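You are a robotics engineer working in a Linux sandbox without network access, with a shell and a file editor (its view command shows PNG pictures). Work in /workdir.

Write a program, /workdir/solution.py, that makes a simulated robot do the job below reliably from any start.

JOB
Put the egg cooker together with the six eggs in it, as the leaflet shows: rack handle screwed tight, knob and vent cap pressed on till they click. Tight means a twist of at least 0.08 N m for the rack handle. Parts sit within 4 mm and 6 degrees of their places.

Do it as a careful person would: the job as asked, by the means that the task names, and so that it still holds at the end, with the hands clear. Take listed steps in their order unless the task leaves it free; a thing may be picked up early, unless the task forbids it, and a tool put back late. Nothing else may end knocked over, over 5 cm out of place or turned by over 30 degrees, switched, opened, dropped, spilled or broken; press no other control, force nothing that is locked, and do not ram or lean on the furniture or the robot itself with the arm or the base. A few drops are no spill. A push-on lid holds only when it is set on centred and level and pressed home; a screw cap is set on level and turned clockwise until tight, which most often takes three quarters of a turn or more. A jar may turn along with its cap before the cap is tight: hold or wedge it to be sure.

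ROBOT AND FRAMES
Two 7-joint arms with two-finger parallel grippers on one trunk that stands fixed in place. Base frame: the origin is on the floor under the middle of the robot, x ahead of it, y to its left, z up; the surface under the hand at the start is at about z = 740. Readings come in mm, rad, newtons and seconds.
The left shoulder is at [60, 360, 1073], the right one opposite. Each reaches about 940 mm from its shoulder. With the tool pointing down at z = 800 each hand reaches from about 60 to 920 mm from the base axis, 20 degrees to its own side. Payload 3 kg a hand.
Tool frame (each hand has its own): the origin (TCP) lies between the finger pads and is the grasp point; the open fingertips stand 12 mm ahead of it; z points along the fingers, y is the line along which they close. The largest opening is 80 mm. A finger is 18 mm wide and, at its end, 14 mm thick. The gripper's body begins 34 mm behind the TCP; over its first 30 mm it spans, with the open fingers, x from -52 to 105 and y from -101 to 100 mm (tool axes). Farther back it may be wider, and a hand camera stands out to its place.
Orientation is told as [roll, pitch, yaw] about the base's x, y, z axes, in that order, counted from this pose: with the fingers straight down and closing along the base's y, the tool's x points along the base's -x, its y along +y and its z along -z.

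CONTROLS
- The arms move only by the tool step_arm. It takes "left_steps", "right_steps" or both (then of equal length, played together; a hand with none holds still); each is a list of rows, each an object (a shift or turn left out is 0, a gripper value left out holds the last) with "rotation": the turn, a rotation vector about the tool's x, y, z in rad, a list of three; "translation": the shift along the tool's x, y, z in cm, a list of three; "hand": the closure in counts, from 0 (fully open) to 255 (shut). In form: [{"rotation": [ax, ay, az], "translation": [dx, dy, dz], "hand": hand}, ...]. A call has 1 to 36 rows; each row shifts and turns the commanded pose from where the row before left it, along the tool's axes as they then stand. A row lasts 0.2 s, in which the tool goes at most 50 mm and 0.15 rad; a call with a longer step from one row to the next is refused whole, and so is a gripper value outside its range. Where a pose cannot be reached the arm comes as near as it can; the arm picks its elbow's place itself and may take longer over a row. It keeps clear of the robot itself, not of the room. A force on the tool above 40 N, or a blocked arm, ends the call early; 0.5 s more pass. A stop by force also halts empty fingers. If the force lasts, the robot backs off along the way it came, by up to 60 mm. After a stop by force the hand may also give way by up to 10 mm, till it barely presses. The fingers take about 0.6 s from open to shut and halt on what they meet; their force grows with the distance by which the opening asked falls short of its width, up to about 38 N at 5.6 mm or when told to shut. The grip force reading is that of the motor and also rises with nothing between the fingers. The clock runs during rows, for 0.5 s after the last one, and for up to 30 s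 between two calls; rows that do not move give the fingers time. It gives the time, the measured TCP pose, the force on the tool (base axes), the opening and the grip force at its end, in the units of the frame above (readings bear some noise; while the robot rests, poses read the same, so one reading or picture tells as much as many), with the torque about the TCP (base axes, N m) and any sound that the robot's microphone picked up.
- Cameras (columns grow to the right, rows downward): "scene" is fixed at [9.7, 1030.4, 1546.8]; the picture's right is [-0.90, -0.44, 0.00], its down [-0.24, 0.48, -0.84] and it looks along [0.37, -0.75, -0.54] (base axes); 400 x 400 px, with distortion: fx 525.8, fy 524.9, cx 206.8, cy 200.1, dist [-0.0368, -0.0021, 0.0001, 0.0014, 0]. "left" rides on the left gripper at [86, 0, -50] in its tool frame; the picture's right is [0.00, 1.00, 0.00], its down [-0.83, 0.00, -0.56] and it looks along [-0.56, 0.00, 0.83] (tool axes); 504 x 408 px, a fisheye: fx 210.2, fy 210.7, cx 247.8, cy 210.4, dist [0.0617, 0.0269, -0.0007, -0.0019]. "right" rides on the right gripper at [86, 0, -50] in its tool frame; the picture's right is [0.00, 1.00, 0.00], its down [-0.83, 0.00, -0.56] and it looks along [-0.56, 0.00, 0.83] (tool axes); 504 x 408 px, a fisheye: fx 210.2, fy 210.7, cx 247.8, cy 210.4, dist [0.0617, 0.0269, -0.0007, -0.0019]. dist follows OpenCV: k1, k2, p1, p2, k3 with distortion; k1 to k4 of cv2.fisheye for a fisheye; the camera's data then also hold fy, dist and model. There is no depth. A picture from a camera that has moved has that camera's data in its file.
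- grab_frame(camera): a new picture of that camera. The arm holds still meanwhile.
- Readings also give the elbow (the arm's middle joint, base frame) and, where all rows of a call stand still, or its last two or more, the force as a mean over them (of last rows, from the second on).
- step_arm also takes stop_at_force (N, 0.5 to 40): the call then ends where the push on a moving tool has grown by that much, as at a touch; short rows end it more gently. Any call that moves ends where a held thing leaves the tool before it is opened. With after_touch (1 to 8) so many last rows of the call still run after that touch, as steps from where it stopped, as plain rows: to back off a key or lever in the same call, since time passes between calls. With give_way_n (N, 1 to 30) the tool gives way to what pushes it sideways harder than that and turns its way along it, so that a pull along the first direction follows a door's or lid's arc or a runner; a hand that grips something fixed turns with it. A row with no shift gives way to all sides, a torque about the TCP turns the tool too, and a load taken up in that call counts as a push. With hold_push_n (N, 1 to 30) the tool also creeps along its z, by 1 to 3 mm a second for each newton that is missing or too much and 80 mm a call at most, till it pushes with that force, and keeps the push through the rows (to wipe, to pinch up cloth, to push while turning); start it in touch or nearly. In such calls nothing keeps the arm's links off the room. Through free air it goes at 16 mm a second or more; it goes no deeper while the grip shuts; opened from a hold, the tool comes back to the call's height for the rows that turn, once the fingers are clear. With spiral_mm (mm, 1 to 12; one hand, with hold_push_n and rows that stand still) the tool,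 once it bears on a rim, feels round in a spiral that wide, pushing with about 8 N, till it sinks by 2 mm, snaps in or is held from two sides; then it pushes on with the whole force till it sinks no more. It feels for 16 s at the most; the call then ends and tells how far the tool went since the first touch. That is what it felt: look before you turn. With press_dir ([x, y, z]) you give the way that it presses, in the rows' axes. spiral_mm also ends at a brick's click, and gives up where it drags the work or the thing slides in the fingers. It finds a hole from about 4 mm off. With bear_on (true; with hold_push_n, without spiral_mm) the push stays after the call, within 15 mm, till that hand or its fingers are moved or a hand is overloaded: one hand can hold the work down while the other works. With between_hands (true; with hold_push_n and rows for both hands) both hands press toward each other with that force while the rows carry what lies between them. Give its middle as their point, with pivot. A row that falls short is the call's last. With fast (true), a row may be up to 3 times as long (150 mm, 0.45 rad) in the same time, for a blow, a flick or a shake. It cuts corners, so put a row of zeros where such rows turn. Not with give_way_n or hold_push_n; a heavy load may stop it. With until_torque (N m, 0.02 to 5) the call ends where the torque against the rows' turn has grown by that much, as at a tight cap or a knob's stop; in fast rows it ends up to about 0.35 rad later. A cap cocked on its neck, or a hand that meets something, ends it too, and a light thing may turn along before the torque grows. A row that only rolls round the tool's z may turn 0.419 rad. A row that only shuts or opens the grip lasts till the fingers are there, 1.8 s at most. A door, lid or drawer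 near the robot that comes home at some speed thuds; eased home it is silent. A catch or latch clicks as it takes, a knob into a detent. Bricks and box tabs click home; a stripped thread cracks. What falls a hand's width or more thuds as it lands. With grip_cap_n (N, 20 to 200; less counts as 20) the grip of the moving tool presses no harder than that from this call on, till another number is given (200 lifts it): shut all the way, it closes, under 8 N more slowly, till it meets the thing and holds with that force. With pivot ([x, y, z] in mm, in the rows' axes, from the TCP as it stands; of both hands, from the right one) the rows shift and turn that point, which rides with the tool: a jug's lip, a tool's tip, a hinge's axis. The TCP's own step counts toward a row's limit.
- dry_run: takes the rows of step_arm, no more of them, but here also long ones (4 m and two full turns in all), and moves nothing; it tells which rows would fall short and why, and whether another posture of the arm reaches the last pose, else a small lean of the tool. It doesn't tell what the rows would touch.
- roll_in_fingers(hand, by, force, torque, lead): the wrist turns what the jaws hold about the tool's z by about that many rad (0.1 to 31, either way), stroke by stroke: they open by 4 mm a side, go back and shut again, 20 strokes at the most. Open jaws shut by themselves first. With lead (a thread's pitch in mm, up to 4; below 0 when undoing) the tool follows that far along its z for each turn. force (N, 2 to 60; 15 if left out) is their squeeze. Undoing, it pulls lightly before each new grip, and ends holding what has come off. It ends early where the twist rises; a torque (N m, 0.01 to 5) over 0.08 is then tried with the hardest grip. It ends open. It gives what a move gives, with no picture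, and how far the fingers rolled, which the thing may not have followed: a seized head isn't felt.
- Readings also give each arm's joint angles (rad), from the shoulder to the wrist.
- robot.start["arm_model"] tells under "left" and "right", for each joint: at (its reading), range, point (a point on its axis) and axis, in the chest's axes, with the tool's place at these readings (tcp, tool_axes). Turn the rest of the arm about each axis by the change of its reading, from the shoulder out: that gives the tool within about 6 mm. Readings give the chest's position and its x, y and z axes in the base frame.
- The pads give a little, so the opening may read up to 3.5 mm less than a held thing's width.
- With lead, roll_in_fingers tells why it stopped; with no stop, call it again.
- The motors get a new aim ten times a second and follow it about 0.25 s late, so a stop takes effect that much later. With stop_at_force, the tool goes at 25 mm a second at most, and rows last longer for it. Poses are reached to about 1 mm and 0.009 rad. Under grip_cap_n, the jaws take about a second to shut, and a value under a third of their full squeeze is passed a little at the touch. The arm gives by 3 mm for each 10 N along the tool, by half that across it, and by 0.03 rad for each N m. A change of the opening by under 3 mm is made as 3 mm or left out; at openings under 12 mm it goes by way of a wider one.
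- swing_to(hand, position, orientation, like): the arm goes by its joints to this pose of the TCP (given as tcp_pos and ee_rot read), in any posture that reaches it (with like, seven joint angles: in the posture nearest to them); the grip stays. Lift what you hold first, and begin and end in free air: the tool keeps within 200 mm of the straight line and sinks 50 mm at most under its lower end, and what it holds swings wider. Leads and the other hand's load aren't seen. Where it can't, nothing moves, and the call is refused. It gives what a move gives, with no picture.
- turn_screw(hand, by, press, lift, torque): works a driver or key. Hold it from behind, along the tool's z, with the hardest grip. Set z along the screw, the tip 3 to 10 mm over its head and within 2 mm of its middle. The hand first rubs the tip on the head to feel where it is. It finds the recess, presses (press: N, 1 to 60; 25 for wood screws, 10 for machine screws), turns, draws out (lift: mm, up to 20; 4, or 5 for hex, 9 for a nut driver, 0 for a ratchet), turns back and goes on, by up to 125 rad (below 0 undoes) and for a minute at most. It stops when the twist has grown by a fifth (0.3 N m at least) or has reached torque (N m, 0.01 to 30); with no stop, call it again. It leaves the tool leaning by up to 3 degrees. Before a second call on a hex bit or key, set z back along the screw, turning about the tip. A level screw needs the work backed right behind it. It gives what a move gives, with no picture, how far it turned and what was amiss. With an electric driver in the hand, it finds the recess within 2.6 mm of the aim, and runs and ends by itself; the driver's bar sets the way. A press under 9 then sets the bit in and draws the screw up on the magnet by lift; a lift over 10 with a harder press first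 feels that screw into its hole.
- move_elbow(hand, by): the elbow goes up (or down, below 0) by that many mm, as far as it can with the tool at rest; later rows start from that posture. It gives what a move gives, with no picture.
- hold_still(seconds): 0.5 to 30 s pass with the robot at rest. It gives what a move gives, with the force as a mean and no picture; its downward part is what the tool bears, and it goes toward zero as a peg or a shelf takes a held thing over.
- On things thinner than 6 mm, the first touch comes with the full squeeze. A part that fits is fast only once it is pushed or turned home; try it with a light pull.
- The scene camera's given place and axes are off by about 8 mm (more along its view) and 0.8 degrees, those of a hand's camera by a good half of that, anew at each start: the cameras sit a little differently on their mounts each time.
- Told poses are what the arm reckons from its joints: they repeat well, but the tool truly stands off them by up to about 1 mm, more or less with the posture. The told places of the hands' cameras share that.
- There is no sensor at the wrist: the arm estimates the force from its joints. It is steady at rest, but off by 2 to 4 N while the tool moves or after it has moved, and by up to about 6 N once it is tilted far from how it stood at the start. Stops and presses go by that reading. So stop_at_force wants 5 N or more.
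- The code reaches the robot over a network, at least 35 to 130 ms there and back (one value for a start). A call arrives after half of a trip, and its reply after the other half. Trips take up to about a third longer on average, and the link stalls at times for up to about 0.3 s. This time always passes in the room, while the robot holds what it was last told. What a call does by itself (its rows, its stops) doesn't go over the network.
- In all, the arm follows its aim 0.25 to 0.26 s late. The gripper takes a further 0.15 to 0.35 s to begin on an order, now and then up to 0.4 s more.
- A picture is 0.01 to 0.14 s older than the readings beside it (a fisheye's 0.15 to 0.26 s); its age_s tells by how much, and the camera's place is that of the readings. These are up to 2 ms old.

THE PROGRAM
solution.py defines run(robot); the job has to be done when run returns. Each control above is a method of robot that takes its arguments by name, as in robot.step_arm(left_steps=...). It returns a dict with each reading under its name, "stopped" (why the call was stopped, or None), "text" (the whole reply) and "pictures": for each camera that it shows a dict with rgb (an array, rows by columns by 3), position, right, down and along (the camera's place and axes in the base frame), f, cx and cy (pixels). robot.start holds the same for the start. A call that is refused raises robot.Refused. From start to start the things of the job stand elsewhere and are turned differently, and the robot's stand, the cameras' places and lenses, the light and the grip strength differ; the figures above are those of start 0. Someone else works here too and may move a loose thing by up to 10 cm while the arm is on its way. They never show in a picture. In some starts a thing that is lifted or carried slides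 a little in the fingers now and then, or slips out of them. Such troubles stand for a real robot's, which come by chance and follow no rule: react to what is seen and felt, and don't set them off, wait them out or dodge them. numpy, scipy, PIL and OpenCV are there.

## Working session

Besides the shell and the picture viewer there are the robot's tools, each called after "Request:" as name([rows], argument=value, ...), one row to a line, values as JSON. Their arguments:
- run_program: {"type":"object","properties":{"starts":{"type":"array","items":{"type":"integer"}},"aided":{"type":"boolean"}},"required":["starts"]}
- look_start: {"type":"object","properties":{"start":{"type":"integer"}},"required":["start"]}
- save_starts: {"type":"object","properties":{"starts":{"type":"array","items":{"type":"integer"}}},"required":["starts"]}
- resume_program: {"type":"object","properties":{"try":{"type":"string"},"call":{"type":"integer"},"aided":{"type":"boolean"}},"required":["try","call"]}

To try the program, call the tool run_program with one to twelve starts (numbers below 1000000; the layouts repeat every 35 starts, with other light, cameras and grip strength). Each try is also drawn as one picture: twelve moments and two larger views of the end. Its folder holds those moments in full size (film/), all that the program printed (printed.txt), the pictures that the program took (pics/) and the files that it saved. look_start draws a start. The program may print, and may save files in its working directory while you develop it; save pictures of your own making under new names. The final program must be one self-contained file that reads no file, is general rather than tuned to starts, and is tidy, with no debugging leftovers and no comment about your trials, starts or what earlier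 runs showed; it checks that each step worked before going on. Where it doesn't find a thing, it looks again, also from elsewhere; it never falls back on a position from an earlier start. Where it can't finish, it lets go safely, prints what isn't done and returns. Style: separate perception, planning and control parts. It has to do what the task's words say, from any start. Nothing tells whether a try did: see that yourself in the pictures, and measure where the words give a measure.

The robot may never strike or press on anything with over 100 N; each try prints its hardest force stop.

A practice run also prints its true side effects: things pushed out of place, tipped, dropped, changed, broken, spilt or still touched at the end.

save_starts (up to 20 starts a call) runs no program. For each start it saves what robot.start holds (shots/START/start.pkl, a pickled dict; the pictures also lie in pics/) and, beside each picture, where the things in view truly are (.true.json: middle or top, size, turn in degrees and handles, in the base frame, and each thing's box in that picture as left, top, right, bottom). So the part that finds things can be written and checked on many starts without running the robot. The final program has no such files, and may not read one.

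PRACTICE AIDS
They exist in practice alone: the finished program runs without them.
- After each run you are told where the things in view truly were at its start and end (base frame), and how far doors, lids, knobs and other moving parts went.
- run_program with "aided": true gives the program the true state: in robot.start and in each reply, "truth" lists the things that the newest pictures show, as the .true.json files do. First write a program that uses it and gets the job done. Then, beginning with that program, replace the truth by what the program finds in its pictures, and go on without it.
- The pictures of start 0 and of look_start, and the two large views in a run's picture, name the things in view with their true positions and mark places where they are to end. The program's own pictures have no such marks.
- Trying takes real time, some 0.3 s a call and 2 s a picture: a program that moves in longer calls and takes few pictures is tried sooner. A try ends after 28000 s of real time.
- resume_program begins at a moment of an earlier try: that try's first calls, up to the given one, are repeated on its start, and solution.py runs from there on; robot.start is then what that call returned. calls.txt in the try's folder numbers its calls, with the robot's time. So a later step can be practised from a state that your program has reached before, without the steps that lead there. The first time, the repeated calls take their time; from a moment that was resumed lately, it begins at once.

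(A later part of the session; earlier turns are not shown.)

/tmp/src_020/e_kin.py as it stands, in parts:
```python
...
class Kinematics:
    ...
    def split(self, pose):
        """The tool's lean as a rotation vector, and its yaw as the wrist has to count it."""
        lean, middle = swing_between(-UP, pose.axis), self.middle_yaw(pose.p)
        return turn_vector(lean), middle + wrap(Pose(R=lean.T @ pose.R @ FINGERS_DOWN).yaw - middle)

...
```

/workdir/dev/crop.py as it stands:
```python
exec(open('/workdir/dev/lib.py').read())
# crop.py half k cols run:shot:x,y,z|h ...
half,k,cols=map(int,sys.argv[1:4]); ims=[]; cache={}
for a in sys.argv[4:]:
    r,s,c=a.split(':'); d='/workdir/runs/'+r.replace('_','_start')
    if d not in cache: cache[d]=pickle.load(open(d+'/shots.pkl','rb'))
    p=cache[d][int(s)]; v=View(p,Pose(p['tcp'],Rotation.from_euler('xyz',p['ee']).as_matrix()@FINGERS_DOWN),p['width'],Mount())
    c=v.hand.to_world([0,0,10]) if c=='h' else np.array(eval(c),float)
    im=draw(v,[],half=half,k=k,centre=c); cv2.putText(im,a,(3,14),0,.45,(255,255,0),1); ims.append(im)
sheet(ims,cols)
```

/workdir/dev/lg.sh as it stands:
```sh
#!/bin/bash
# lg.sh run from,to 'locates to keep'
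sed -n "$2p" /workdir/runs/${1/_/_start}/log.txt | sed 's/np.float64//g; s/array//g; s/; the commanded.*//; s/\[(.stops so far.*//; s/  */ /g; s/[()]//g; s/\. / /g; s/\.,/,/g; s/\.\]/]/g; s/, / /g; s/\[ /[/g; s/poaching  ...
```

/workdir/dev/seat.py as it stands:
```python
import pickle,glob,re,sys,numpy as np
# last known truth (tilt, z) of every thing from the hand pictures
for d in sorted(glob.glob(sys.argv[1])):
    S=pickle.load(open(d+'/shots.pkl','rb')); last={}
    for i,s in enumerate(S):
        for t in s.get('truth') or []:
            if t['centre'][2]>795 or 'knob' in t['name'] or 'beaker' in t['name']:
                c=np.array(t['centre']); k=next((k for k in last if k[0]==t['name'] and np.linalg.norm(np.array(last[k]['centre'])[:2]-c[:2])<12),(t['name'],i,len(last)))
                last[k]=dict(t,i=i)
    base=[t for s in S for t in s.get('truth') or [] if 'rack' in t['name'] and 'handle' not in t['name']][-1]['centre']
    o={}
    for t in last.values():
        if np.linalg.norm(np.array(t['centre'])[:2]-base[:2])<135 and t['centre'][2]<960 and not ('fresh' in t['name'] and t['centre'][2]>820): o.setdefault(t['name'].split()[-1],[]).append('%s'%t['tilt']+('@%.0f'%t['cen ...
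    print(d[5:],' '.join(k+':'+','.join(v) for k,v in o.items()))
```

Request:
run_program(starts=[77,78,79,80,81,82,83,84,85,86,87,88], aided=true)

```text
start 77: the program ran to its end; ended at 791 s after 342 calls; force stops 0; side effects: none; picture: runs/021_start77/film.png
truly, at the start (base frame, mm): egg cooker base middle [547.0, 41.0, 768.0], turned -90.0 degrees; egg rack middle [500.0, 272.0, 765.0], turned 89.0 degrees; fresh egg middle [508.0, -185.0, 772.0], turned -98.0 degrees; fresh egg middle [580.0, -195.0, 772.0], turned -98.0 degrees; fresh egg middle [499.0, -247.0, 772.0], turned -98.0 degrees; fresh egg middle [571.0, -257.0, 772.0], turned -98.0 degrees; fresh egg middle [491.0, -308.0, 772.0], turned -98.0 degrees; fresh egg middle [562.0, -318.0, 772.0], turned -98.0 degrees; upper tier middle [722.0, 301.0, 799.0], turned -91.0 degrees; poaching cup middle [821.0, -45.0, 756.0], turned -40.0 degrees; poaching cup middle [796.0, 111.0, 756.0], turned 1.0 degrees; poaching cup middle [716.0, 60.0, 756.0], turned -10.0 degrees; poaching cup middle [723.0, -19.0, 756.0], turned -176.0 degrees; cooker lid middle [743.0, -276.0, 778.0], turned 6.0 degrees; water beaker middle [640.0, -115.0, 773.0], turned -74.0 degrees; rack handle middle [430.0, -108.0, 752.0], turned -76.0 degrees
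truly, at the end (base frame, mm): egg cooker base middle [546.0, 41.0, 768.0], turned -90.0 degrees; egg rack middle [579.0, 40.0, 805.0], turned 91.0 degrees; fresh egg middle [544.0, 39.0, 813.0], turned 159.0 degrees; fresh egg middle [614.0, 41.0, 813.0], turned -76.0 degrees; fresh egg middle [612.0, 101.0, 813.0], turned -34.0 degrees; fresh egg middle [545.0, -21.0, 813.0], turned -175.0 degrees; fresh egg middle [542.0, 99.0, 813.0], turned -33.0 degrees; fresh egg middle [615.0, -19.0, 813.0], turned -50.0 degrees; upper tier middle [580.0, 41.0, 847.0], turned -90.0 degrees; poaching cup middle [548.0, 91.0, 878.0], turned 112.0 degrees; poaching cup middle [548.0, -10.0, 878.0], turned 24.0 degrees; poaching cup middle [615.0, 90.0, 878.0], turned -44.0 degrees; poaching cup middle [614.0, -10.0, 878.0], turned -169.0 degrees; cooker lid middle [582.0, 41.0, 914.0], turned 90.0 degrees; water beaker middle [464.0, -1.0, 787.0], turned -65.0 degrees; steam vent cap middle [582.0, 41.0, 954.0], turned -46.0 degrees

start 78: the program ran to its end; ended at 3468 s after 1233 calls; force stops 0; side effects: ec egg1 broken; picture: runs/021_start78/film.png
truly, at the start (base frame, mm): egg cooker base middle [584.0, 44.0, 768.0], turned -91.0 degrees; egg rack middle [567.0, 287.0, 765.0], turned -95.0 degrees; fresh egg middle [533.0, -183.0, 772.0], turned -94.0 degrees; fresh egg middle [581.0, -104.0, 768.0], turned -87.0 degrees; fresh egg middle [530.0, -245.0, 772.0], turned -94.0 degrees; fresh egg middle [601.0, -249.0, 772.0], turned -94.0 degrees; fresh egg middle [526.0, -306.0, 772.0], turned -94.0 degrees; fresh egg middle [597.0, -311.0, 772.0], turned -94.0 degrees; upper tier middle [739.0, 295.0, 799.0], turned -86.0 degrees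; poaching cup middle [756.0, 128.0, 756.0], turned -92.0 degrees; poaching cup middle [767.0, 40.0, 756.0], turned -90.0 degrees; poaching cup middle [806.0, -42.0, 756.0], turned 112.0 degrees; poaching cup middle [854.0, 63.0, 756.0], turned 126.0 degrees; cooker lid middle [776.0, -234.0, 778.0], turned -92.0 degrees; water beaker middle [638.0, -103.0, 773.0], turned -96.0 degrees; rack handle middle [482.0, -111.0, 762.0], turned -103.0 degrees
truly, at the end (base frame, mm): egg cooker base middle [584.0, 44.0, 768.0], turned -91.0 degrees; egg rack middle [616.0, 42.0, 805.0], turned -91.0 degrees; fresh egg middle [651.0, 42.0, 813.0], turned -102.0 degrees; fresh egg middle [5700.0, -19250.0, -60000.0], turned -97.0 degrees; fresh egg middle [652.0, 102.0, 813.0], turned -56.0 degrees; fresh egg middle [580.0, -17.0, 813.0], turned -10.0 degrees; fresh egg middle [581.0, 102.0, 813.0], turned -49.0 degrees; fresh egg middle [581.0, 43.0, 813.0], turned 74.0 degrees; upper tier middle [739.0, 295.0, 799.0], turned -86.0 degrees; poaching cup middle [756.0, 128.0, 756.0], turned -92.0 degrees; poaching cup middle [767.0, 40.0, 756.0], turned -90.0 degrees; poaching cup middle [806.0, -42.0, 756.0], turned 112.0 degrees; poaching cup middle [854.0, 63.0, 756.0], turned 126.0 degrees; cooker lid middle [776.0, -234.0, 778.0], turned -92.0 degrees; water beaker middle [502.0, 5.0, 787.0], turned -77.0 degrees; rack handle middle [616.0, 42.0, 843.0], turned -102.0 degrees
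Stopped: there is no way to go on with the egg. Not in place: egg, upper tier, poaching cup, lid, vent cap.

start 79: the program ran to its end; ended at 818 s after 354 calls; force stops 0; side effects: none; picture: runs/021_start79/film.png
truly, at the start (base frame, mm): egg cooker base middle [598.0, 40.0, 768.0], turned -90.0 degrees; egg rack middle [529.0, 308.0, 765.0], turned -88.0 degrees; fresh egg middle [580.0, -186.0, 772.0], turned -96.0 degrees; fresh egg middle [651.0, -193.0, 772.0], turned -96.0 degrees; fresh egg middle [574.0, -248.0, 772.0], turned -96.0 degrees; fresh egg middle [646.0, -255.0, 772.0], turned -96.0 degrees; fresh egg middle [568.0, -309.0, 772.0], turned -96.0 degrees; fresh egg middle [640.0, -316.0, 772.0], turned -96.0 degrees; upper tier middle [793.0, 291.0, 799.0], turned 161.0 degrees; poaching cup middle [781.0, 121.0, 756.0], turned -89.0 degrees; poaching cup middle [761.0, 29.0, 756.0], turned -85.0 degrees; poaching cup middle [766.0, -62.0, 756.0], turned -87.0 degrees; poaching cup middle [847.0, -75.0, 756.0], turned -98.0 degrees; cooker lid middle [817.0, -228.0, 778.0], turned -88.0 degrees; water beaker middle [598.0, -107.0, 773.0], turned 115.0 degrees; rack handle middle [698.0, -98.0, 752.0], turned 90.0 degrees
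truly, at the end (base frame, mm): egg cooker base middle [595.0, 40.0, 768.0], turned -90.0 degrees; egg rack middle [628.0, 40.0, 805.0], turned -88.0 degrees; fresh egg middle [593.0, 39.0, 813.0], turned 17.0 degrees; fresh egg middle [665.0, -19.0, 813.0], turned -54.0 degrees; fresh egg middle [595.0, -21.0, 813.0], turned -171.0 degrees; fresh egg middle [591.0, 99.0, 812.0], turned -28.0 degrees; fresh egg middle [663.0, 41.0, 813.0], turned -104.0 degrees; upper tier middle [629.0, 41.0, 847.0], turned 90.0 degrees; poaching cup middle [662.0, 91.0, 878.0], turned -92.0 degrees; poaching cup middle [596.0, 91.0, 878.0], turned -64.0 degrees; poaching cup middle [597.0, -11.0, 878.0], turned -43.0 degrees; poaching cup middle [663.0, -11.0, 878.0], turned -77.0 degrees; cooker lid middle [631.0, 41.0, 914.0], turned -90.0 degrees; water beaker middle [514.0, -1.0, 787.0], turned 153.0 degrees; steam vent cap middle [631.0, 41.0, 954.0], turned -11.0 degrees; timer knob middle [516.0, 78.0, 779.0], turned 142.0 degrees

start 80: the program ran to its end; ended at 738 s after 317 calls; force stops 0; side effects: none; picture: runs/021_start80/film.png
truly, at the start (base frame, mm): egg cooker base middle [497.0, -60.0, 768.0], turned -90.0 degrees; egg rack middle [471.0, 229.0, 765.0], turned -115.0 degrees; fresh egg middle [403.0, -285.0, 772.0], turned -83.0 degrees; fresh egg middle [654.0, -63.0, 768.0], turned -63.0 degrees; fresh egg middle [410.0, -347.0, 772.0], turned -83.0 degrees; fresh egg middle [760.0, -295.0, 768.0], turned 8.0 degrees; fresh egg middle [418.0, -408.0, 772.0], turned -83.0 degrees; fresh egg middle [489.0, -400.0, 772.0], turned -83.0 degrees; upper tier middle [713.0, 209.0, 799.0], turned 161.0 degrees; poaching cup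 middle [663.0, 45.0, 756.0], turned -116.0 degrees; poaching cup middle [753.0, 44.0, 756.0], turned 85.0 degrees; poaching cup middle [660.0, -156.0, 756.0], turned -92.0 degrees; poaching cup middle [781.0, -127.0, 756.0], turned 31.0 degrees; cooker lid middle [638.0, -335.0, 778.0], turned -89.0 degrees; water beaker middle [521.0, -209.0, 773.0], turned -82.0 degrees; rack handle middle [431.0, -206.0, 762.0], turned -96.0 degrees
truly, at the end (base frame, mm): egg cooker base middle [499.0, -60.0, 768.0], turned -90.0 degrees; egg rack middle [532.0, -60.0, 805.0], turned -89.0 degrees; fresh egg middle [498.0, -121.0, 813.0], turned 9.0 degrees; fresh egg middle [497.0, -61.0, 813.0], turned 67.0 degrees; fresh egg middle [495.0, -1.0, 812.0], turned 32.0 degrees; fresh egg middle [568.0, -119.0, 813.0], turned -1.0 degrees; upper tier middle [533.0, -62.0, 847.0], turned 90.0 degrees; poaching cup middle [566.0, -112.0, 878.0], turned -113.0 degrees; poaching cup middle [566.0, -12.0, 878.0], turned 112.0 degrees; poaching cup middle [501.0, -11.0, 878.0], turned -61.0 degrees; poaching cup middle [501.0, -112.0, 878.0], turned 32.0 degrees; cooker lid middle [534.0, -62.0, 914.0], turned -90.0 degrees; water beaker middle [418.0, -100.0, 787.0], turned -123.0 degrees; steam vent cap middle [534.0, -62.0, 954.0], turned -97.0 degrees; timer knob middle [421.0, -22.0, 779.0], turned 90.0 degrees; dye box middle [442.0, -505.0, 748.0], turned -2.0 degrees

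start 81: the program ran to its end; ended at 931 s after 385 calls; force stops 0; side effects: none; picture: runs/021_start81/film.png
truly, at the start (base frame, mm): egg cooker base middle [547.0, 41.0, 768.0], turned -90.0 degrees; egg rack middle [509.0, 314.0, 765.0], turned -11.0 degrees; fresh egg middle [399.0, -146.0, 768.0], turned -13.0 degrees; fresh egg middle [544.0, -179.0, 772.0], turned -86.0 degrees; fresh egg middle [477.0, -246.0, 772.0], turned -86.0 degrees; fresh egg middle [549.0, -240.0, 772.0], turned -86.0 degrees; fresh egg middle [416.0, -304.0, 768.0], turned -173.0 degrees; fresh egg middle [554.0, -302.0, 772.0], turned -86.0 degrees; upper tier middle [753.0, 292.0, 799.0], turned -101.0 degrees; poaching cup middle [727.0, 113.0, 756.0], turned -92.0 degrees; poaching cup middle [836.0, -210.0, 756.0], turned -157.0 degrees; poaching cup middle [817.0, 48.0, 756.0], turned -81.0 degrees; poaching cup middle [836.0, -90.0, 756.0], turned -89.0 degrees; cooker lid middle [687.0, -222.0, 778.0], turned -88.0 degrees; water beaker middle [698.0, 35.0, 773.0], turned 178.0 degrees; rack handle middle [495.0, -105.0, 762.0], turned -94.0 degrees
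truly, at the end (base frame, mm): egg cooker base middle [547.0, 41.0, 768.0], turned -90.0 degrees; egg rack middle [579.0, 41.0, 805.0], turned -89.0 degrees; fresh egg middle [614.0, 41.0, 813.0], turned 17.0 degrees; fresh egg middle [544.0, 40.0, 813.0], turned 83.0 degrees; fresh egg middle [615.0, -19.0, 813.0], turned -17.0 degrees; fresh egg middle [545.0, -20.0, 813.0], turned -23.0 degrees; fresh egg middle [543.0, 100.0, 813.0], turned 42.0 degrees; upper tier middle [580.0, 41.0, 847.0], turned -90.0 degrees; poaching cup middle [548.0, 90.0, 878.0], turned -75.0 degrees; poaching cup middle [548.0, -10.0, 878.0], turned -162.0 degrees; poaching cup middle [614.0, -9.0, 878.0], turned -15.0 degrees; poaching cup middle [612.0, 92.0, 878.0], turned -74.0 degrees; cooker lid middle [582.0, 42.0, 914.0], turned -90.0 degrees; water beaker middle [465.0, 0.0, 787.0], turned 178.0 degrees; steam vent cap middle [582.0, 42.0, 954.0], turned -115.0 degrees; timer knob middle [468.0, 78.0, 779.0], turned 26.0 degrees

start 82: the program ran to its end; ended at 713 s after 314 calls; force stops 0; side effects: none; picture: runs/021_start82/film.png
truly, at the start (base frame, mm): egg cooker base middle [498.0, 40.0, 768.0], turned -90.0 degrees; egg rack middle [482.0, 299.0, 765.0], turned -93.0 degrees; fresh egg middle [413.0, -166.0, 772.0], turned -84.0 degrees; fresh egg middle [666.0, -71.0, 768.0], turned 26.0 degrees; fresh egg middle [420.0, -228.0, 772.0], turned -84.0 degrees; fresh egg middle [491.0, -221.0, 772.0], turned -84.0 degrees; fresh egg middle [426.0, -290.0, 772.0], turned -84.0 degrees; fresh egg middle [497.0, -282.0, 772.0], turned -84.0 degrees; upper tier middle [657.0, 280.0, 799.0], turned -92.0 degrees; poaching cup middle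 [667.0, 130.0, 756.0], turned -90.0 degrees; poaching cup middle [768.0, -102.0, 756.0], turned 180.0 degrees; poaching cup middle [673.0, 14.0, 756.0], turned 165.0 degrees; poaching cup middle [786.0, -5.0, 756.0], turned 27.0 degrees; cooker lid middle [672.0, -244.0, 778.0], turned -9.0 degrees; water beaker middle [589.0, -99.0, 773.0], turned -177.0 degrees; rack handle middle [407.0, -95.0, 762.0], turned -90.0 degrees
truly, at the end (base frame, mm): egg cooker base middle [495.0, 42.0, 768.0], turned -91.0 degrees; egg rack middle [527.0, 42.0, 805.0], turned -90.0 degrees; fresh egg middle [492.0, 102.0, 813.0], turned -128.0 degrees; fresh egg middle [492.0, 42.0, 813.0], turned -144.0 degrees; fresh egg middle [562.0, 102.0, 813.0], turned -97.0 degrees; fresh egg middle [492.0, -18.0, 813.0], turned -116.0 degrees; fresh egg middle [562.0, 42.0, 812.0], turned -60.0 degrees; fresh egg middle [561.0, -18.0, 813.0], turned -25.0 degrees; upper tier middle [527.0, 43.0, 847.0], turned -91.0 degrees; poaching cup middle [496.0, 93.0, 878.0], turned -83.0 degrees; poaching cup middle [561.0, 93.0, 878.0], turned 179.0 degrees; poaching cup middle [493.0, -7.0, 878.0], turned 164.0 degrees; poaching cup middle [562.0, -7.0, 878.0], turned -176.0 degrees; cooker lid middle [528.0, 44.0, 914.0], turned -91.0 degrees; water beaker middle [412.0, 3.0, 787.0], turned -148.0 degrees; steam vent cap middle [528.0, 44.0, 954.0], turned 153.0 degrees

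start 83: the program ran to its end; ended at 1249 s after 487 calls; force stops 0; side effects: none; picture: runs/021_start83/film.png
truly, at the start (base frame, mm): egg cooker base middle [547.0, -110.0, 768.0], turned -90.0 degrees; egg rack middle [493.0, 155.0, 765.0], turned -91.0 degrees; fresh egg middle [457.0, -326.0, 772.0], turned -96.0 degrees; fresh egg middle [529.0, -333.0, 772.0], turned -96.0 degrees; fresh egg middle [451.0, -388.0, 772.0], turned -96.0 degrees; fresh egg middle [523.0, -395.0, 772.0], turned -96.0 degrees; fresh egg middle [445.0, -450.0, 772.0], turned -96.0 degrees; fresh egg middle [517.0, -457.0, 772.0], turned -96.0 degrees; upper tier middle [720.0, 144.0, 799.0], turned 13.0 degrees; poaching cup middle [725.0, -7.0, 756.0], turned -107.0 degrees; poaching cup middle [706.0, -91.0, 756.0], turned -90.0 degrees; poaching cup middle [732.0, -202.0, 756.0], turned -80.0 degrees; poaching cup middle [812.0, -94.0, 756.0], turned -90.0 degrees; cooker lid middle [714.0, -375.0, 778.0], turned -89.0 degrees; water beaker middle [591.0, -257.0, 773.0], turned -87.0 degrees; rack handle middle [524.0, -255.0, 752.0], turned 158.0 degrees
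truly, at the end (base frame, mm): egg cooker base middle [547.0, -110.0, 768.0], turned -90.0 degrees; egg rack middle [579.0, -109.0, 805.0], turned -89.0 degrees; fresh egg middle [543.0, -50.0, 813.0], turned -177.0 degrees; fresh egg middle [615.0, -169.0, 813.0], turned -63.0 degrees; fresh egg middle [545.0, -170.0, 813.0], turned -154.0 degrees; fresh egg middle [544.0, -110.0, 813.0], turned 114.0 degrees; upper tier middle [579.0, -109.0, 847.0], turned 90.0 degrees; poaching cup middle [612.0, -58.0, 878.0], turned -85.0 degrees; poaching cup middle [611.0, -158.0, 878.0], turned 69.0 degrees; poaching cup middle [546.0, -58.0, 878.0], turned -44.0 degrees; poaching cup middle [547.0, -159.0, 878.0], turned -74.0 degrees; cooker lid middle [579.0, -107.0, 914.0], turned -90.0 degrees; water beaker middle [465.0, -152.0, 787.0], turned -126.0 degrees; steam vent cap middle [579.0, -107.0, 954.0], turned -110.0 degrees; timer knob middle [468.0, -73.0, 779.0], turned 171.0 degrees; dye box middle [492.0, -555.0, 748.0], turned -2.0 degrees

start 84: the program ran to its end; ended at 792 s after 344 calls; force stops 0; side effects: none; picture: runs/021_start84/film.png
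truly, at the start (base frame, mm): egg cooker base middle [503.0, -6.0, 768.0], turned -90.0 degrees; egg rack middle [523.0, 286.0, 765.0], turned 179.0 degrees; fresh egg middle [375.0, -237.0, 768.0], turned -86.0 degrees; fresh egg middle [498.0, -248.0, 772.0], turned -94.0 degrees; fresh egg middle [422.0, -305.0, 772.0], turned -94.0 degrees; fresh egg middle [758.0, -181.0, 768.0], turned -173.0 degrees; fresh egg middle [417.0, -367.0, 772.0], turned -94.0 degrees; fresh egg middle [772.0, -283.0, 768.0], turned -31.0 degrees; upper tier middle [714.0, 241.0, 799.0], turned -87.0 degrees; poaching cup middle [718.0, 71.0, 756.0], turned -88.0 degrees; poaching cup middle [668.0, -20.0, 756.0], turned -75.0 degrees; poaching cup middle [667.0, -100.0, 756.0], turned -90.0 degrees; poaching cup middle [767.0, -36.0, 756.0], turned -84.0 degrees; cooker lid middle [637.0, -272.0, 778.0], turned -88.0 degrees; water beaker middle [530.0, -176.0, 773.0], turned -87.0 degrees; rack handle middle [455.0, -157.0, 752.0], turned -81.0 degrees
truly, at the end (base frame, mm): egg cooker base middle [502.0, -5.0, 768.0], turned -91.0 degrees; egg rack middle [534.0, -6.0, 805.0], turned 90.0 degrees; fresh egg middle [569.0, -7.0, 813.0], turned -106.0 degrees; fresh egg middle [498.0, -66.0, 813.0], turned -175.0 degrees; fresh egg middle [499.0, -6.0, 813.0], turned 17.0 degrees; fresh egg middle [499.0, 54.0, 813.0], turned -24.0 degrees; fresh egg middle [568.0, -67.0, 813.0], turned 38.0 degrees; upper tier middle [535.0, -5.0, 847.0], turned 89.0 degrees; poaching cup middle [503.0, 45.0, 878.0], turned -74.0 degrees; poaching cup middle [569.0, -54.0, 878.0], turned 78.0 degrees; poaching cup middle [502.0, -54.0, 878.0], turned 5.0 degrees; poaching cup middle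 [569.0, 46.0, 878.0], turned -90.0 degrees; cooker lid middle [534.0, -4.0, 914.0], turned -91.0 degrees; water beaker middle [419.0, -44.0, 787.0], turned -57.0 degrees; steam vent cap middle [534.0, -4.0, 954.0], turned -37.0 degrees; timer knob middle [424.0, 33.0, 779.0], turned -130.0 degrees

start 85: the program ran to its end; ended at 789 s after 327 calls; force stops 0; side effects: none; picture: runs/021_start85/film.png
truly, at the start (base frame, mm): egg cooker base middle [547.0, -110.0, 768.0], turned -90.0 degrees; egg rack middle [556.0, 151.0, 765.0], turned -97.0 degrees; fresh egg middle [475.0, -351.0, 772.0], turned -85.0 degrees; fresh egg middle [547.0, -345.0, 772.0], turned -85.0 degrees; fresh egg middle [480.0, -413.0, 772.0], turned -85.0 degrees; fresh egg middle [552.0, -407.0, 772.0], turned -85.0 degrees; fresh egg middle [401.0, -468.0, 768.0], turned 66.0 degrees; fresh egg middle [557.0, -469.0, 772.0], turned -85.0 degrees; upper tier middle [774.0, 144.0, 799.0], turned 85.0 degrees; poaching cup middle [723.0, -26.0, 756.0], turned -92.0 degrees; poaching cup middle [738.0, -103.0, 756.0], turned -87.0 degrees; poaching cup middle [704.0, -210.0, 756.0], turned -89.0 degrees; poaching cup middle [820.0, -199.0, 756.0], turned -86.0 degrees; cooker lid middle [762.0, -383.0, 778.0], turned -79.0 degrees; water beaker middle [534.0, -251.0, 773.0], turned -19.0 degrees; rack handle middle [438.0, -251.0, 752.0], turned 151.0 degrees
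truly, at the end (base frame, mm): egg cooker base middle [548.0, -110.0, 768.0], turned -90.0 degrees; egg rack middle [579.0, -109.0, 805.0], turned -90.0 degrees; fresh egg middle [614.0, -170.0, 813.0], turned -17.0 degrees; fresh egg middle [544.0, -169.0, 813.0], turned -163.0 degrees; fresh egg middle [614.0, -49.0, 813.0], turned -116.0 degrees; fresh egg middle [544.0, -109.0, 813.0], turned 65.0 degrees; fresh egg middle [544.0, -49.0, 812.0], turned 30.0 degrees; upper tier middle [581.0, -110.0, 847.0], turned 90.0 degrees; poaching cup middle [616.0, -160.0, 878.0], turned -46.0 degrees; poaching cup middle [549.0, -160.0, 878.0], turned -64.0 degrees; poaching cup middle [615.0, -60.0, 878.0], turned -163.0 degrees; poaching cup middle [548.0, -59.0, 878.0], turned -88.0 degrees; cooker lid middle [581.0, -109.0, 914.0], turned -89.0 degrees; water beaker middle [466.0, -149.0, 787.0], turned -49.0 degrees; steam vent cap middle [581.0, -109.0, 954.0], turned -95.0 degrees; timer knob middle [469.0, -72.0, 779.0], turned -25.0 degrees

start 86: the program ran to its end; ended at 809 s after 353 calls; force stops 0; side effects: none; picture: runs/021_start86/film.png
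truly, at the start (base frame, mm): egg cooker base middle [447.0, -110.0, 768.0], turned -90.0 degrees; egg rack middle [381.0, 139.0, 765.0], turned -87.0 degrees; fresh egg middle [376.0, -334.0, 772.0], turned -99.0 degrees; fresh egg middle [447.0, -346.0, 772.0], turned -99.0 degrees; fresh egg middle [366.0, -396.0, 772.0], turned -99.0 degrees; fresh egg middle [437.0, -407.0, 772.0], turned -99.0 degrees; fresh egg middle [356.0, -457.0, 772.0], turned -99.0 degrees; fresh egg middle [428.0, -468.0, 772.0], turned -99.0 degrees; upper tier middle [585.0, 146.0, 799.0], turned -88.0 degrees; poaching cup middle [701.0, -192.0, 756.0], turned -163.0 degrees; poaching cup middle [655.0, -100.0, 756.0], turned -122.0 degrees; poaching cup middle [712.0, -301.0, 756.0], turned -171.0 degrees; poaching cup middle [725.0, 85.0, 756.0], turned 98.0 degrees; cooker lid middle [579.0, -360.0, 778.0], turned -91.0 degrees; water beaker middle [317.0, -264.0, 773.0], turned -156.0 degrees; rack handle middle [434.0, -248.0, 752.0], turned 175.0 degrees
truly, at the end (base frame, mm): egg cooker base middle [447.0, -110.0, 768.0], turned -90.0 degrees; egg rack middle [479.0, -109.0, 805.0], turned -90.0 degrees; fresh egg middle [514.0, -169.0, 813.0], turned -49.0 degrees; fresh egg middle [444.0, -169.0, 813.0], turned -157.0 degrees; fresh egg middle [444.0, -109.0, 813.0], turned 101.0 degrees; upper tier middle [480.0, -111.0, 847.0], turned -90.0 degrees; poaching cup middle [514.0, -62.0, 878.0], turned -144.0 degrees; poaching cup middle [447.0, -61.0, 878.0], turned -122.0 degrees; poaching cup middle [447.0, -161.0, 878.0], turned -142.0 degrees; poaching cup middle [512.0, -163.0, 878.0], turned 95.0 degrees; cooker lid middle [481.0, -111.0, 914.0], turned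 -90.0 degrees; water beaker middle [365.0, -151.0, 787.0], turned -157.0 degrees; steam vent cap middle [481.0, -111.0, 954.0], turned -89.0 degrees; timer knob middle [368.0, -72.0, 779.0], turned -39.0 degrees; dye box middle [392.0, -555.0, 748.0], turned -2.0 degrees; pulp tray middle [402.0, -401.0, 749.0], turned -99.0 degrees

start 87: the program ran to its end; ended at 888 s after 377 calls; force stops 0; side effects: none; picture: runs/021_start87/film.png
truly, at the start (base frame, mm): egg cooker base middle [494.0, 51.0, 768.0], turned -90.0 degrees; egg rack middle [457.0, 290.0, 765.0], turned -87.0 degrees; fresh egg middle [434.0, -188.0, 772.0], turned -92.0 degrees; fresh egg middle [506.0, -191.0, 772.0], turned -92.0 degrees; fresh egg middle [432.0, -250.0, 772.0], turned -92.0 degrees; fresh egg middle [499.0, -112.0, 768.0], turned -11.0 degrees; fresh egg middle [348.0, -297.0, 768.0], turned 152.0 degrees; fresh egg middle [501.0, -315.0, 772.0], turned -92.0 degrees; upper tier middle [625.0, 280.0, 799.0], turned -89.0 degrees; poaching cup middle [759.0, 313.0, 756.0], turned -100.0 degrees; poaching cup middle [661.0, -70.0, 756.0], turned 105.0 degrees; poaching cup middle [777.0, -189.0, 756.0], turned -173.0 degrees; poaching cup middle [672.0, 59.0, 756.0], turned 76.0 degrees; cooker lid middle [634.0, -230.0, 778.0], turned -91.0 degrees; water beaker middle [772.0, -82.0, 773.0], turned 20.0 degrees; rack handle middle [404.0, -107.0, 762.0], turned -98.0 degrees
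truly, at the end (base frame, mm): egg cooker base middle [493.0, 51.0, 768.0], turned -90.0 degrees; egg rack middle [526.0, 52.0, 805.0], turned -89.0 degrees; fresh egg middle [562.0, -8.0, 813.0], turned -145.0 degrees; fresh egg middle [492.0, -8.0, 813.0], turned -109.0 degrees; fresh egg middle [491.0, 52.0, 813.0], turned -42.0 degrees; fresh egg middle [561.0, 52.0, 813.0], turned 133.0 degrees; fresh egg middle [490.0, 112.0, 813.0], turned -26.0 degrees; upper tier middle [525.0, 50.0, 847.0], turned -89.0 degrees; poaching cup middle [559.0, 0.0, 878.0], turned -95.0 degrees; poaching cup middle [492.0, 101.0, 878.0], turned 125.0 degrees; poaching cup middle [493.0, -1.0, 878.0], turned -172.0 degrees; poaching cup middle [558.0, 101.0, 878.0], turned 81.0 degrees; cooker lid middle [524.0, 49.0, 914.0], turned -90.0 degrees; water beaker middle [412.0, 10.0, 787.0], turned 21.0 degrees; steam vent cap middle [524.0, 49.0, 954.0], turned 70.0 degrees; timer knob middle [415.0, 89.0, 779.0], turned -22.0 degrees

start 88: the program ran to its end; ended at 894 s after 369 calls; force stops 0; side effects: none; picture: runs/021_start88/film.png
truly, at the start (base frame, mm): egg cooker base middle [553.0, 54.0, 768.0], turned -87.0 degrees; egg rack middle [500.0, 299.0, 765.0], turned -88.0 degrees; fresh egg middle [458.0, -177.0, 772.0], turned -86.0 degrees; fresh egg middle [530.0, -172.0, 772.0], turned -86.0 degrees; fresh egg middle [437.0, -100.0, 768.0], turned 87.0 degrees; fresh egg middle [534.0, -234.0, 772.0], turned -86.0 degrees; fresh egg middle [466.0, -301.0, 772.0], turned -86.0 degrees; fresh egg middle [538.0, -296.0, 772.0], turned -86.0 degrees; upper tier middle [739.0, 304.0, 799.0], turned 15.0 degrees; poaching cup middle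 [733.0, 130.0, 756.0], turned 103.0 degrees; poaching cup middle [711.0, -17.0, 756.0], turned -90.0 degrees; poaching cup middle [806.0, 14.0, 756.0], turned -74.0 degrees; poaching cup middle [836.0, -72.0, 756.0], turned -6.0 degrees; cooker lid middle [713.0, -242.0, 778.0], turned 105.0 degrees; water beaker middle [590.0, -90.0, 773.0], turned -92.0 degrees; rack handle middle [525.0, -91.0, 752.0], turned 27.0 degrees
truly, at the end (base frame, mm): egg cooker base middle [550.0, 54.0, 768.0], turned -87.0 degrees; egg rack middle [582.0, 55.0, 805.0], turned -86.0 degrees; fresh egg middle [621.0, -3.0, 813.0], turned -24.0 degrees; fresh egg middle [547.0, 53.0, 813.0], turned -138.0 degrees; fresh egg middle [617.0, 57.0, 813.0], turned 60.0 degrees; fresh egg middle [551.0, -7.0, 813.0], turned -164.0 degrees; fresh egg middle [543.0, 113.0, 813.0], turned -21.0 degrees; upper tier middle [583.0, 55.0, 847.0], turned 93.0 degrees; poaching cup middle [548.0, 104.0, 878.0], turned 110.0 degrees; poaching cup middle [617.0, 8.0, 878.0], turned 108.0 degrees; poaching cup middle [551.0, 4.0, 878.0], turned -64.0 degrees; poaching cup middle [612.0, 107.0, 878.0], turned 5.0 degrees; cooker lid middle [582.0, 55.0, 914.0], turned 93.0 degrees; water beaker middle [470.0, 9.0, 787.0], turned -40.0 degrees; steam vent cap middle [582.0, 55.0, 954.0], turned -128.0 degrees; timer knob middle [470.0, 88.0, 779.0], turned 143.0 degrees
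```

```bash
cd /workdir; for s in $(seq 77 88); do echo "$s: $(grep "TROUBLE" runs/021_start$s/log.txt | cut -c11-60 | uniq -c | head -7 | tr -s ' ' | tr '\n' ';') $(grep -h "threaded\|>   roll" runs/021_start$s/log.txt | awk '{printf "%s %s ", $3, $4}' | cut -c1-40)"; done; python3 dev/seat.py 'runs/021_*' | cut -c1-200
```

```text
77:  1 the rack isn't where it was; 1.5 [ 18.885 True 
78:  1 stopped in row 7 (left hand): the held thing left ; 1 the egg slipped out of the fingers; 15 there is no way to go on with the egg; 3.8 [-0.3 18.71 True 
79:  1 the vent cap can't be set down as it lies in the f; 2.6 [-0.3 18.71 True 
80:  3.5 [-0.3 18.885 True 
81:  1 stopped in row 7 (left hand): the held thing left ; 1 the egg slipped out of the fingers; 1 the poaching cup isn't where it was; 3.8 [ 18.885 True 
82:  3.2 [ 18.012 True 
83:  1 stopped in row 8 (right hand): the held thing left; 1 the egg slipped out of the fingers; 1 the poaching cup can't be set down as it lies in t; 1 the water beaker doesn't sit right; 2 there is no way to go on with the water beaker; 3.3 [0.6 18.727 True 
84:  1 the rack handle doesn't look screwed home; 4.5 [ 18.029 True 0.035 True 
85:  1 the poaching cup isn't where it was; 3.4 [-0.1 18.71 True 
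86:  4.8 [-0.7 18.029 True 
87:  1 stopped in row 7 (right hand): the held thing left; 1 the lid slipped out of the fingers; 3.7 [-0.3 18.885 True 
88:  1 the rack handle has shifted; 1 the poaching cup isn't where it was; 4.1 [0.4 18.71 True 
021_start77 beaker:0 rack:0 handle:0@843 egg:0,1,0,1,0,0 tier:0 cup:0,0,0,0 lid:0
021_start78 beaker:0 rack:0 handle:0@843 egg:1,0,1,2,1
021_start79 beaker:0 rack:0 handle:0@843 egg:0,1,0,0,1,1 tier:0 cup:0,0,0,0 lid:0
021_start80 beaker:0 rack:0 handle:0@843 egg:1,1,1,1,0,1 tier:0 cup:0,0,0,0 lid:0
021_start81 beaker:0,0 rack:0 handle:0@843 egg:1,1,1,1,1,2 tier:0 cup:0,0,0,0 lid:0
021_start82 beaker:0 rack:0 handle:0@843 egg:1,1,1,1,1,0 tier:0 cup:0,0,0,0 lid:0
021_start83 beaker:0 rack:0 handle:0@843 egg:2,2,3,0,1,4 tier:0 cup:0,0,0,0 lid:0
021_start84 beaker:0 rack:0 handle:0@843 egg:1,0,0,1,0,0 tier:0 cup:0,0,0,0 lid:0
021_start85 beaker:0 rack:0 handle:0@843 egg:1,0,0,1,1,1 tier:0 cup:0,0,0,0 lid:0
021_start86 beaker:0 rack:0 handle:0@843 egg:0,1,1,1,0,2 tier:0 cup:0,0,0,0 lid:0
021_start87 beaker:0 rack:0 handle:0@843 egg:1,1,1,0,0,0 tier:0 cup:0,0,0,0 lid:0
021_start88 beaker:0 rack:0 handle:0@843 egg:0,1,0,1,1,0 tier:0 cup:0,0,0,0 lid:0
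```

```bash
cd /workdir && n=$(grep -n TROUBLE runs/021_start78/log.txt | head -1 | cut -d: -f1); sed -n "$((n-12)),$((n+8))p" runs/021_start78/log.txt | sed 's/np.float64//g; s/  */ /g' | cut -c1-260; sed -n "1,400p" runs/021_start78/calls.txt | sed -n "$(sed -n "$((n-1))p" runs/021_start78/log.txt | sed 's/#\([0-9]*\).*/\1/')p" | cut -c1-600
```

```text
> locate base 0.64 [-2.3 0.4 0. ] [0. 0. 0.2]
> locate rack 0.68 [ 2.3 -0.4 0. ] [ 0. -0. -0.2]
> locate rack handle 0.59 [0.1 0.5 0.9] [-0.6 0.3 0. ]
> plan egg seat left 23.0 [(18.0, array([ 582., -104., 770.]), 10, -76), (4.5, array([579., 43., 814.]), 10, -151)]
#99 step l 10 t283.9 [581.9, -105.0, 819.2] [0.1, 10.0, -75.2] F [-1.4, 1.3, -2.0] w 53.1 g 0.0 
#100 shot 26 left 
> locate egg 0.77 [-1.3 0.9 -0.4] [ 0. 0. -0.6]
#101 step l 2 t285.1 [580.2, -103.5, 814.9] [0.1, 9.9, -75.7] F [-1.8, 0.2, -1.0] w 53.1 g 0.1 
#102 step l 11 {'stop_at_force': 8} t287.8 [580.6, -103.3, 768.8] [0.1, 9.9, -75.7] F [-0.9, 0.9, 0.6] w 53.1 g 0.1 
#103 step l 1 {'grip_cap_n': 20} t289.4 [580.5, -103.2, 768.7] [0.1, 9.9, -75.7] F [-1.0, 0.9, 0.6] w 40.9 g 16.8 
#104 step l 4 t290.8 [580.7, -103.3, 783.6] [0.1, 9.9, -75.7] F [-0.3, 1.2, -2.4] w 40.9 g 17.4 
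#105 step l 16 t292.7 [568.7, -52.3, 835.1] [-0.1, 8.6, -92.9] F [-1.0, -0.5, -0.9] w 32.8 g 0.1 stopped in row 7 (left hand): the held thing left the tool; the commanded pose is now the measured one [('heard', 'crash')]
> TROUBLE stopped in row 7 (left hand): the held thing left the tool; the commanded pose is now the measured one
#106 step l 1 t293.5 [568.8, -52.0, 835.2] [-0.1, 8.6, -92.9] F [-1.2, 0.0, -1.3] w 16.2 g 0.0 
#107 step l 7 t295.6 [579.9, -103.8, 787.6] [0.3, 10.0, -75.7] F [0.1, 1.7, -0.6] w 0.0 g 5.7 
#108 step l 1 t296.3 [579.9, -103.8, 787.7] [0.3, 10.0, -75.7] F [0.1, 1.7, -0.6] w 0.0 g 5.9 
> TROUBLE the egg slipped out of the fingers
#109 step l 13 t299.5 [580.6, -102.3, 1019.9] [0.3, 10.0, -75.7] F [-1.1, 0.4, -1.5] w 0.0 g 5.9 
#110 step l 3 t301.0 [568.5, -52.8, 952.4] [-0.3, 5.6, -84.9] F [-0.8, 0.9, -0.4] w 79.5 g 0.1 
#111 shot 27 left 
#112 step l 13 t304.3 [569.3, -53.3, 950.6] [-0.1, 5.6, 6.7] F [-0.2, 1.9, -0.5] w 79.5 g 0.0 
105 292.7 s step_arm
```

```bash
cd /workdir && for s in 84 88 79; do n=$(grep -n TROUBLE runs/021_start$s/log.txt | head -1 | cut -d: -f1); echo "== $s"; sed -n "$((n-11)),$((n+1))p" runs/021_start$s/log.txt | sed 's/np.float64//g; s/  */ /g' | cut -c1-170; done; echo; n=$(grep -n "TROUBLE the poaching" runs/021_start83/log.txt | head -1 | cut -d: -f1); dev/lg.sh 021_83 $((n-14)),2000 'beaker|held' 120 | head -60
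```

```text
== 84
#107 roll l 0 {'by': 30.0, 'force': 15, 'torque': 0.15, 'lead': 1.0} t286.2 [533.9, -5.0, 857.2] [0.0, -0.3, 154.7] F [0.3, -1.0, -0.3] w 41.8 g 0.1 the twist at the wris
> roll 18.029 True [533.9 -5. 857.2] None
#108 step l 1 t287.4 [533.9, -5.0, 857.2] [0.0, -0.3, 154.7] F [0.4, -1.0, -0.3] w 37.6 g 0.0 
#109 step l 5 t289.0 [533.6, -4.7, 877.2] [0.0, -0.3, 154.7] F [-1.3, -0.5, -0.8] w 37.6 g 0.1 
#110 step l 3 t290.1 [533.8, -4.4, 902.0] [0.0, -0.3, 154.7] F [-1.0, -0.9, -0.5] w 37.6 g 0.1 
#111 shot 28 left 
> locate rack 0.63 [-2.3 1. 0. ] [-0. -0. 0.4]
> locate base 0.77 [-1.6 0.8 0. ] [ 0. 0. -0.1]
> locate rack 0.62 [ 1.6 -0.8 0. ] [0. 0. 0.1]
> locate rack handle 0.49 [-0.2 -0.8 0.8] [-0.2 -0. 0. ]
> OTHERWISE rack handle 0.49 0.6 88
> TROUBLE the rack handle doesn't look screwed home
#112 step l 7 t294.0 [533.5, -4.8, 1020.1] [0.0, -0.3, 154.7] F [0.4, -0.2, -0.4] w 37.6 g 0.1 
== 88
#88 step r 16 t199.3 [478.0, -393.8, 830.6] [0.0, 0.2, 32.9] F [-0.4, -0.8, 1.4] w 79.7 g 0.1 
#89 shot 25 right 
#90 step r 3 t200.8 [402.1, -443.7, 829.8] [-0.2, -0.5, 32.8] F [1.0, -0.6, 0.7] w 79.7 g 0.1 
#91 shot 26 right 
#92 step r 16 t204.8 [429.3, -443.4, 830.9] [0.1, -0.2, 147.9] F [-0.2, 0.3, 2.9] w 79.7 g 0.0 
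#93 shot 27 right 
> EXAMINED egg 0.67 [ 415. -435. 768.] [ 414.2 -435.3 769. ] 0
> plan rack handle seat right 17.4 [(3.0, array([512., -99., 761.]), 13, 24), (18.0, array([588., 53., 860.]), 70, -27)]
#94 step r 23 t214.2 [511.2, -99.4, 797.1] [9.8, -8.6, 23.0] F [0.9, 0.1, 3.1] w 39.8 g 0.1 
#95 shot 28 right 
> locate rack handle 0.56 [-1.4 4.9 0. ] [-0. -0. -4.5]
> TROUBLE the rack handle has shifted
> plan rack handle SHIFT right 18.0 [(6.0, array([525., -89., 758.]), 20, 108), (18.0, array([432., 240., 758.]), 20, 168)]
== 79
#314 step r 4 t729.7 [474.0, 183.1, 769.8] [0.0, 0.0, 100.1] F [-0.8, 1.3, 0.8] w 22.0 g 42.0 
#315 step r 20 t734.4 [628.7, 38.1, 986.5] [-0.1, -0.1, 100.1] F [0.4, 1.0, 0.8] w 22.0 g 41.9 
#316 shot 76 right 
> held vent cap [0.44 0.52 0.4 ] [-7.1 0.9 6.2] [-0. 0.1 0. ]
> locate lid 0.61 [-1.6 0.3 0.2] [-0. 0. 0.]
> replanned 6.0
#317 step r 3 t735.9 [631.6, 33.4, 991.5] [0.8, -0.2, 109.1] F [-0.1, -0.7, -0.4] w 22.0 g 42.3 
#318 shot 77 right 
> held vent cap [0.32 0.63 0.52] [ 5.5 0.1 -5. ] [-0. -0.1 0. ]
> locate lid 0.59 [ 0.1 0.1 -0.5] [ 0. -0. -0.]
> replanned None
> TROUBLE the vent cap can't be set down as it lies in the fingers
#319 step r 1 t736.9 [631.6, 33.4, 991.6] [0.8, -0.2, 109.1] F [-0.1, -0.7, -0.3] w 22.0 g 41.7 

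 plan cup seat left 21.9 [18.0 [725 -7 777] 0 -125 4.5 [548 -61 899] 0 -110]
[74][75] held cup [0.19 0.48 0.38] [-0.7 1.8 -5.3] [-0.2 -0.8 -0 ]
 replanned None
 T! the cup can't be set down as it lies in the fingers
[76] held cup [0.63 0.55 0.45] [1 -0.2 0 ] [-0.1 0.1 -0 ]
[77-79] plan cup seat right 21.9 [12.0 [731 -203 777] 0 24 4.5 [548 -60 900] 0 59]
[80][81] held cup [0.69 0.61 0.5 ] [-0 0.3 -0.6] [-0.1 0.4 -0 ]
[82] SEATED cup True [-0.7 -0.8 0 ] 0.6 q3 0.49
 plan cup seat right 21.7 [18.0 [812 -94 777] 0 24 4.5 [547 -159 900] 0 40]
[83][84] held cup [0.67 0.59 0.49] [-0.1 -0.1 -0.1] [-0 0.5 -0 ]
[85] SEATED cup True [-0.5 -0.1 -0.9] 0.6 q3 0.424
 plan cup seat right 21.0 [12.0 [725 -9 777] 0 195 4.5 [613 -60 900] 0 220]
[86][87] held cup [0.55 0.47 0.37] [1.2 -1 -0.6] [0.3 0.7 -0 ]
[88] SEATED cup True [-0.1 0.6 0.4] 0.8 q3 0.885
 plan cup seat right 18.6 [12.0 [709 -92 776] 20 161 4.5 [610 -156 899] 20 -40]
[89][90] held cup [0.64 0.56 0.45] [0.1 0.4 -0.1] [-0.3 0.5 0.1]
[91] SEATED cup True [0.9 -0.8 -0.2] 1.6 q3 -0.094
 plan lid seat right 28.4 [18.0 [714 -374 803] 0 1 18.0 [580 -109 939] 0 0]
[92][93] locate water beaker 0.52 [-0.6 -0.6 -0.6] [-0.6 0 -0 ]
[94][95] held lid [0.39 0.31 0.21] [0.2 0.2 -0.5] [0.1 -0.2 0.1]
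[96] SEATED lid True [-0.5 -0 -0.7] 0.7 q3 0.037
 plan vent cap seat right 22.8 [9.0 [479 19 757] 10 90 6.0 [582 -108 963] 10 90]
[97][98] held vent cap [0.61 0.55 0.43] [-1.7 -0.6 0.4] [0 -0 0]
 pressed True [-1.8 2 -0.5]
[99] SEATED vent cap True [-2.2 1.6 -0.85] 0.5 q3 0.209
[100][101] locate water beaker 0.4 [-1.9 -2.5 -0.2] [-2.6 2.4 -0 ]
 OTHERWISE water beaker 0.4 0.71 161
[102][103] locate water beaker 0.45 [-1.2 -1.5 0.7] [-1.6 1.5 -0.1]
 OTHERWISE water beaker 0.45 0.74 167
 T! the water beaker doesn't sit right
[104][105] guesses water beaker [0.72 [524 -309 780] 139 0.66 [469 -150 790] 4 0.53 [466 -299 781] 134 0.43 [462 -135 802] 140]
[106-109] EXAMINED water beaker 0.26 [524 -309 780] [529.8 -321.4 783.2] 155
[110-113] EXAMINED water beaker 0.52 [469 -150 790] [465.2 -152 790.3] 178
 T! there is no way to go on with the water beaker
[114][115] guesses water beaker [0.88 [480 -160 801] 142 0.81 [464 -150 789] 5 0.44 [446 -370 776] 135 0.42 [449 -307 773] 130]
[116-119] EXAMINED water beaker 0.52 [480 -160 801] [465.5 -151.6 795.3] 178
 T! there is no way to go on with the water beaker
[120][121] guesses water beaker [0.79 [464 -149 786] 6 0.53 [471 -172 787] 135 0.52 [480 -138 806] 44 0.49 [451 -307 778] 138]
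[122-125] EXAMINED water beaker 0.53 [464 -149 786] [464.3 -152.1 788.2] 1
[126-137] locate water beaker 0.38 [-1.5 -2 0 ] [-2.5 1.5 -0 ]
 OTHERWISE water beaker 0.38 0.73 167
[138][139] locate water beaker 0.46 [1.1 -0.8 -0.5] [-0.1 -2.9 -0 ]
```

```bash
cd /workdir && grep -H OTHERWISE runs/02[01]_*/log.txt | sed 's/runs.//; s/.log.txt:> *OTHERWISE//; s/start//' | awk '{ if ($(NF-1) > $(NF-2)+0.1) print }' | tr '\n' ';'; echo; grep -H "> *held" runs/02[01]_*/log.txt runs/019_*/log.txt | sed 's/runs.//; s/.log.txt:> *held//; s/start//' | python3 -c "
import sys,re,numpy as np
n=0
for l in sys.stdin:
    a=[np.array(x.split(),float) for x in re.findall(r'\[([^\]]*)\]',l)]; n+=1
    if np.linalg.norm(a[1])>3: print(re.sub(' +',' ',l.strip()))
print(n)
"; python3 dev/crop.py 60 3 4 021_79:76:h 021_79:77:h 021_83:75:h 021_83:76:h && echo ok
```

```text
021_83 water beaker 0.4 0.71 161;021_83 water beaker 0.45 0.74 167;021_83 water beaker 0.38 0.73 167;021_84 rack handle 0.49 0.6 88;021_86 water beaker 0.41 0.66 167;021_87 water beaker 0.4 0.53 164;021_87 water beaker 0.44 0.62 163;021_88 water beaker 0.36 0.65 161;
020_49 timer knob [0.85 0.78 0.66] [ 3.5 -0.6 0.4] [-0.2 -0.2 -0.2]
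020_49 egg [0.1 0.11 0.33] [ 9.3 -0.1 8. ] [-1.1 5.8 0.2]
020_49 egg [0.54 0.64 0.59] [0.9 0.4 4.4] [ 0.9 0.5 -0.3]
021_79 vent cap [0.44 0.52 0.4 ] [-7.1 0.9 6.2] [-0. 0.1 0. ]
021_79 vent cap [0.32 0.63 0.52] [ 5.5 0.1 -5. ] [-0. -0.1 0. ]
021_83 egg [0.49 0.55 0.74] [-4.4 -0.7 8.7] [ 7. -1.4 0.8]
021_83 poaching cup [0.19 0.48 0.38] [-0.7 1.8 -5.3] [-0.2 -0.8 -0. ]
019_0 timer knob [0.36 0.41 0.69] [-4.8 -0.1 3.4] [-1.2 10.7 0.6]
019_0 timer knob [0.7 0.7 0.54] [-5.5 -0.1 4.3] [ 0.1 -0.3 -0. ]
019_0 timer knob [0.77 0.68 0.57] [-3.3 -0.3 3.1] [-0.1 1. -0. ]
019_0 timer knob [0.26 0.72 0.69] [ 5.2 0.3 -7.3] [ 0.1 -0.7 0. ]
019_0 timer knob [0.35 0.81 0.72] [-5. -0.5 5.3] [ 0.1 -0. 0. ]
019_0 timer knob [0.27 0.55 0.62] [ 0.7 -0.2 -3. ] [ 1.6 -15.8 0.2]
019_0 timer knob [0.64 0.76 0.62] [-8.8 -0.4 6. ] [ 0.1 -0. 0. ]
019_16 water beaker [0.45 0.45 0.35] [ 2.8 0.4 -2.5] [ 0.2 -1.1 0. ]
019_16 egg [0.8 0.71 0.64] [ 2.1 1. -2.2] [-0.6 0.3 0. ]
019_21 poaching cup [0.2 0.5 0.44] [ 0.8 0.7 -3.8] [-0.4 -1. 0.1]
019_6 egg [0.45 0.53 0.52] [-3.9 -0.2 0.6] [-0.4 -0.3 0. ]
019_6 egg [0.29 0.34 0.31] [-2.7 0.1 1.9] [-0. -0.1 -0. ]
460
ok
```

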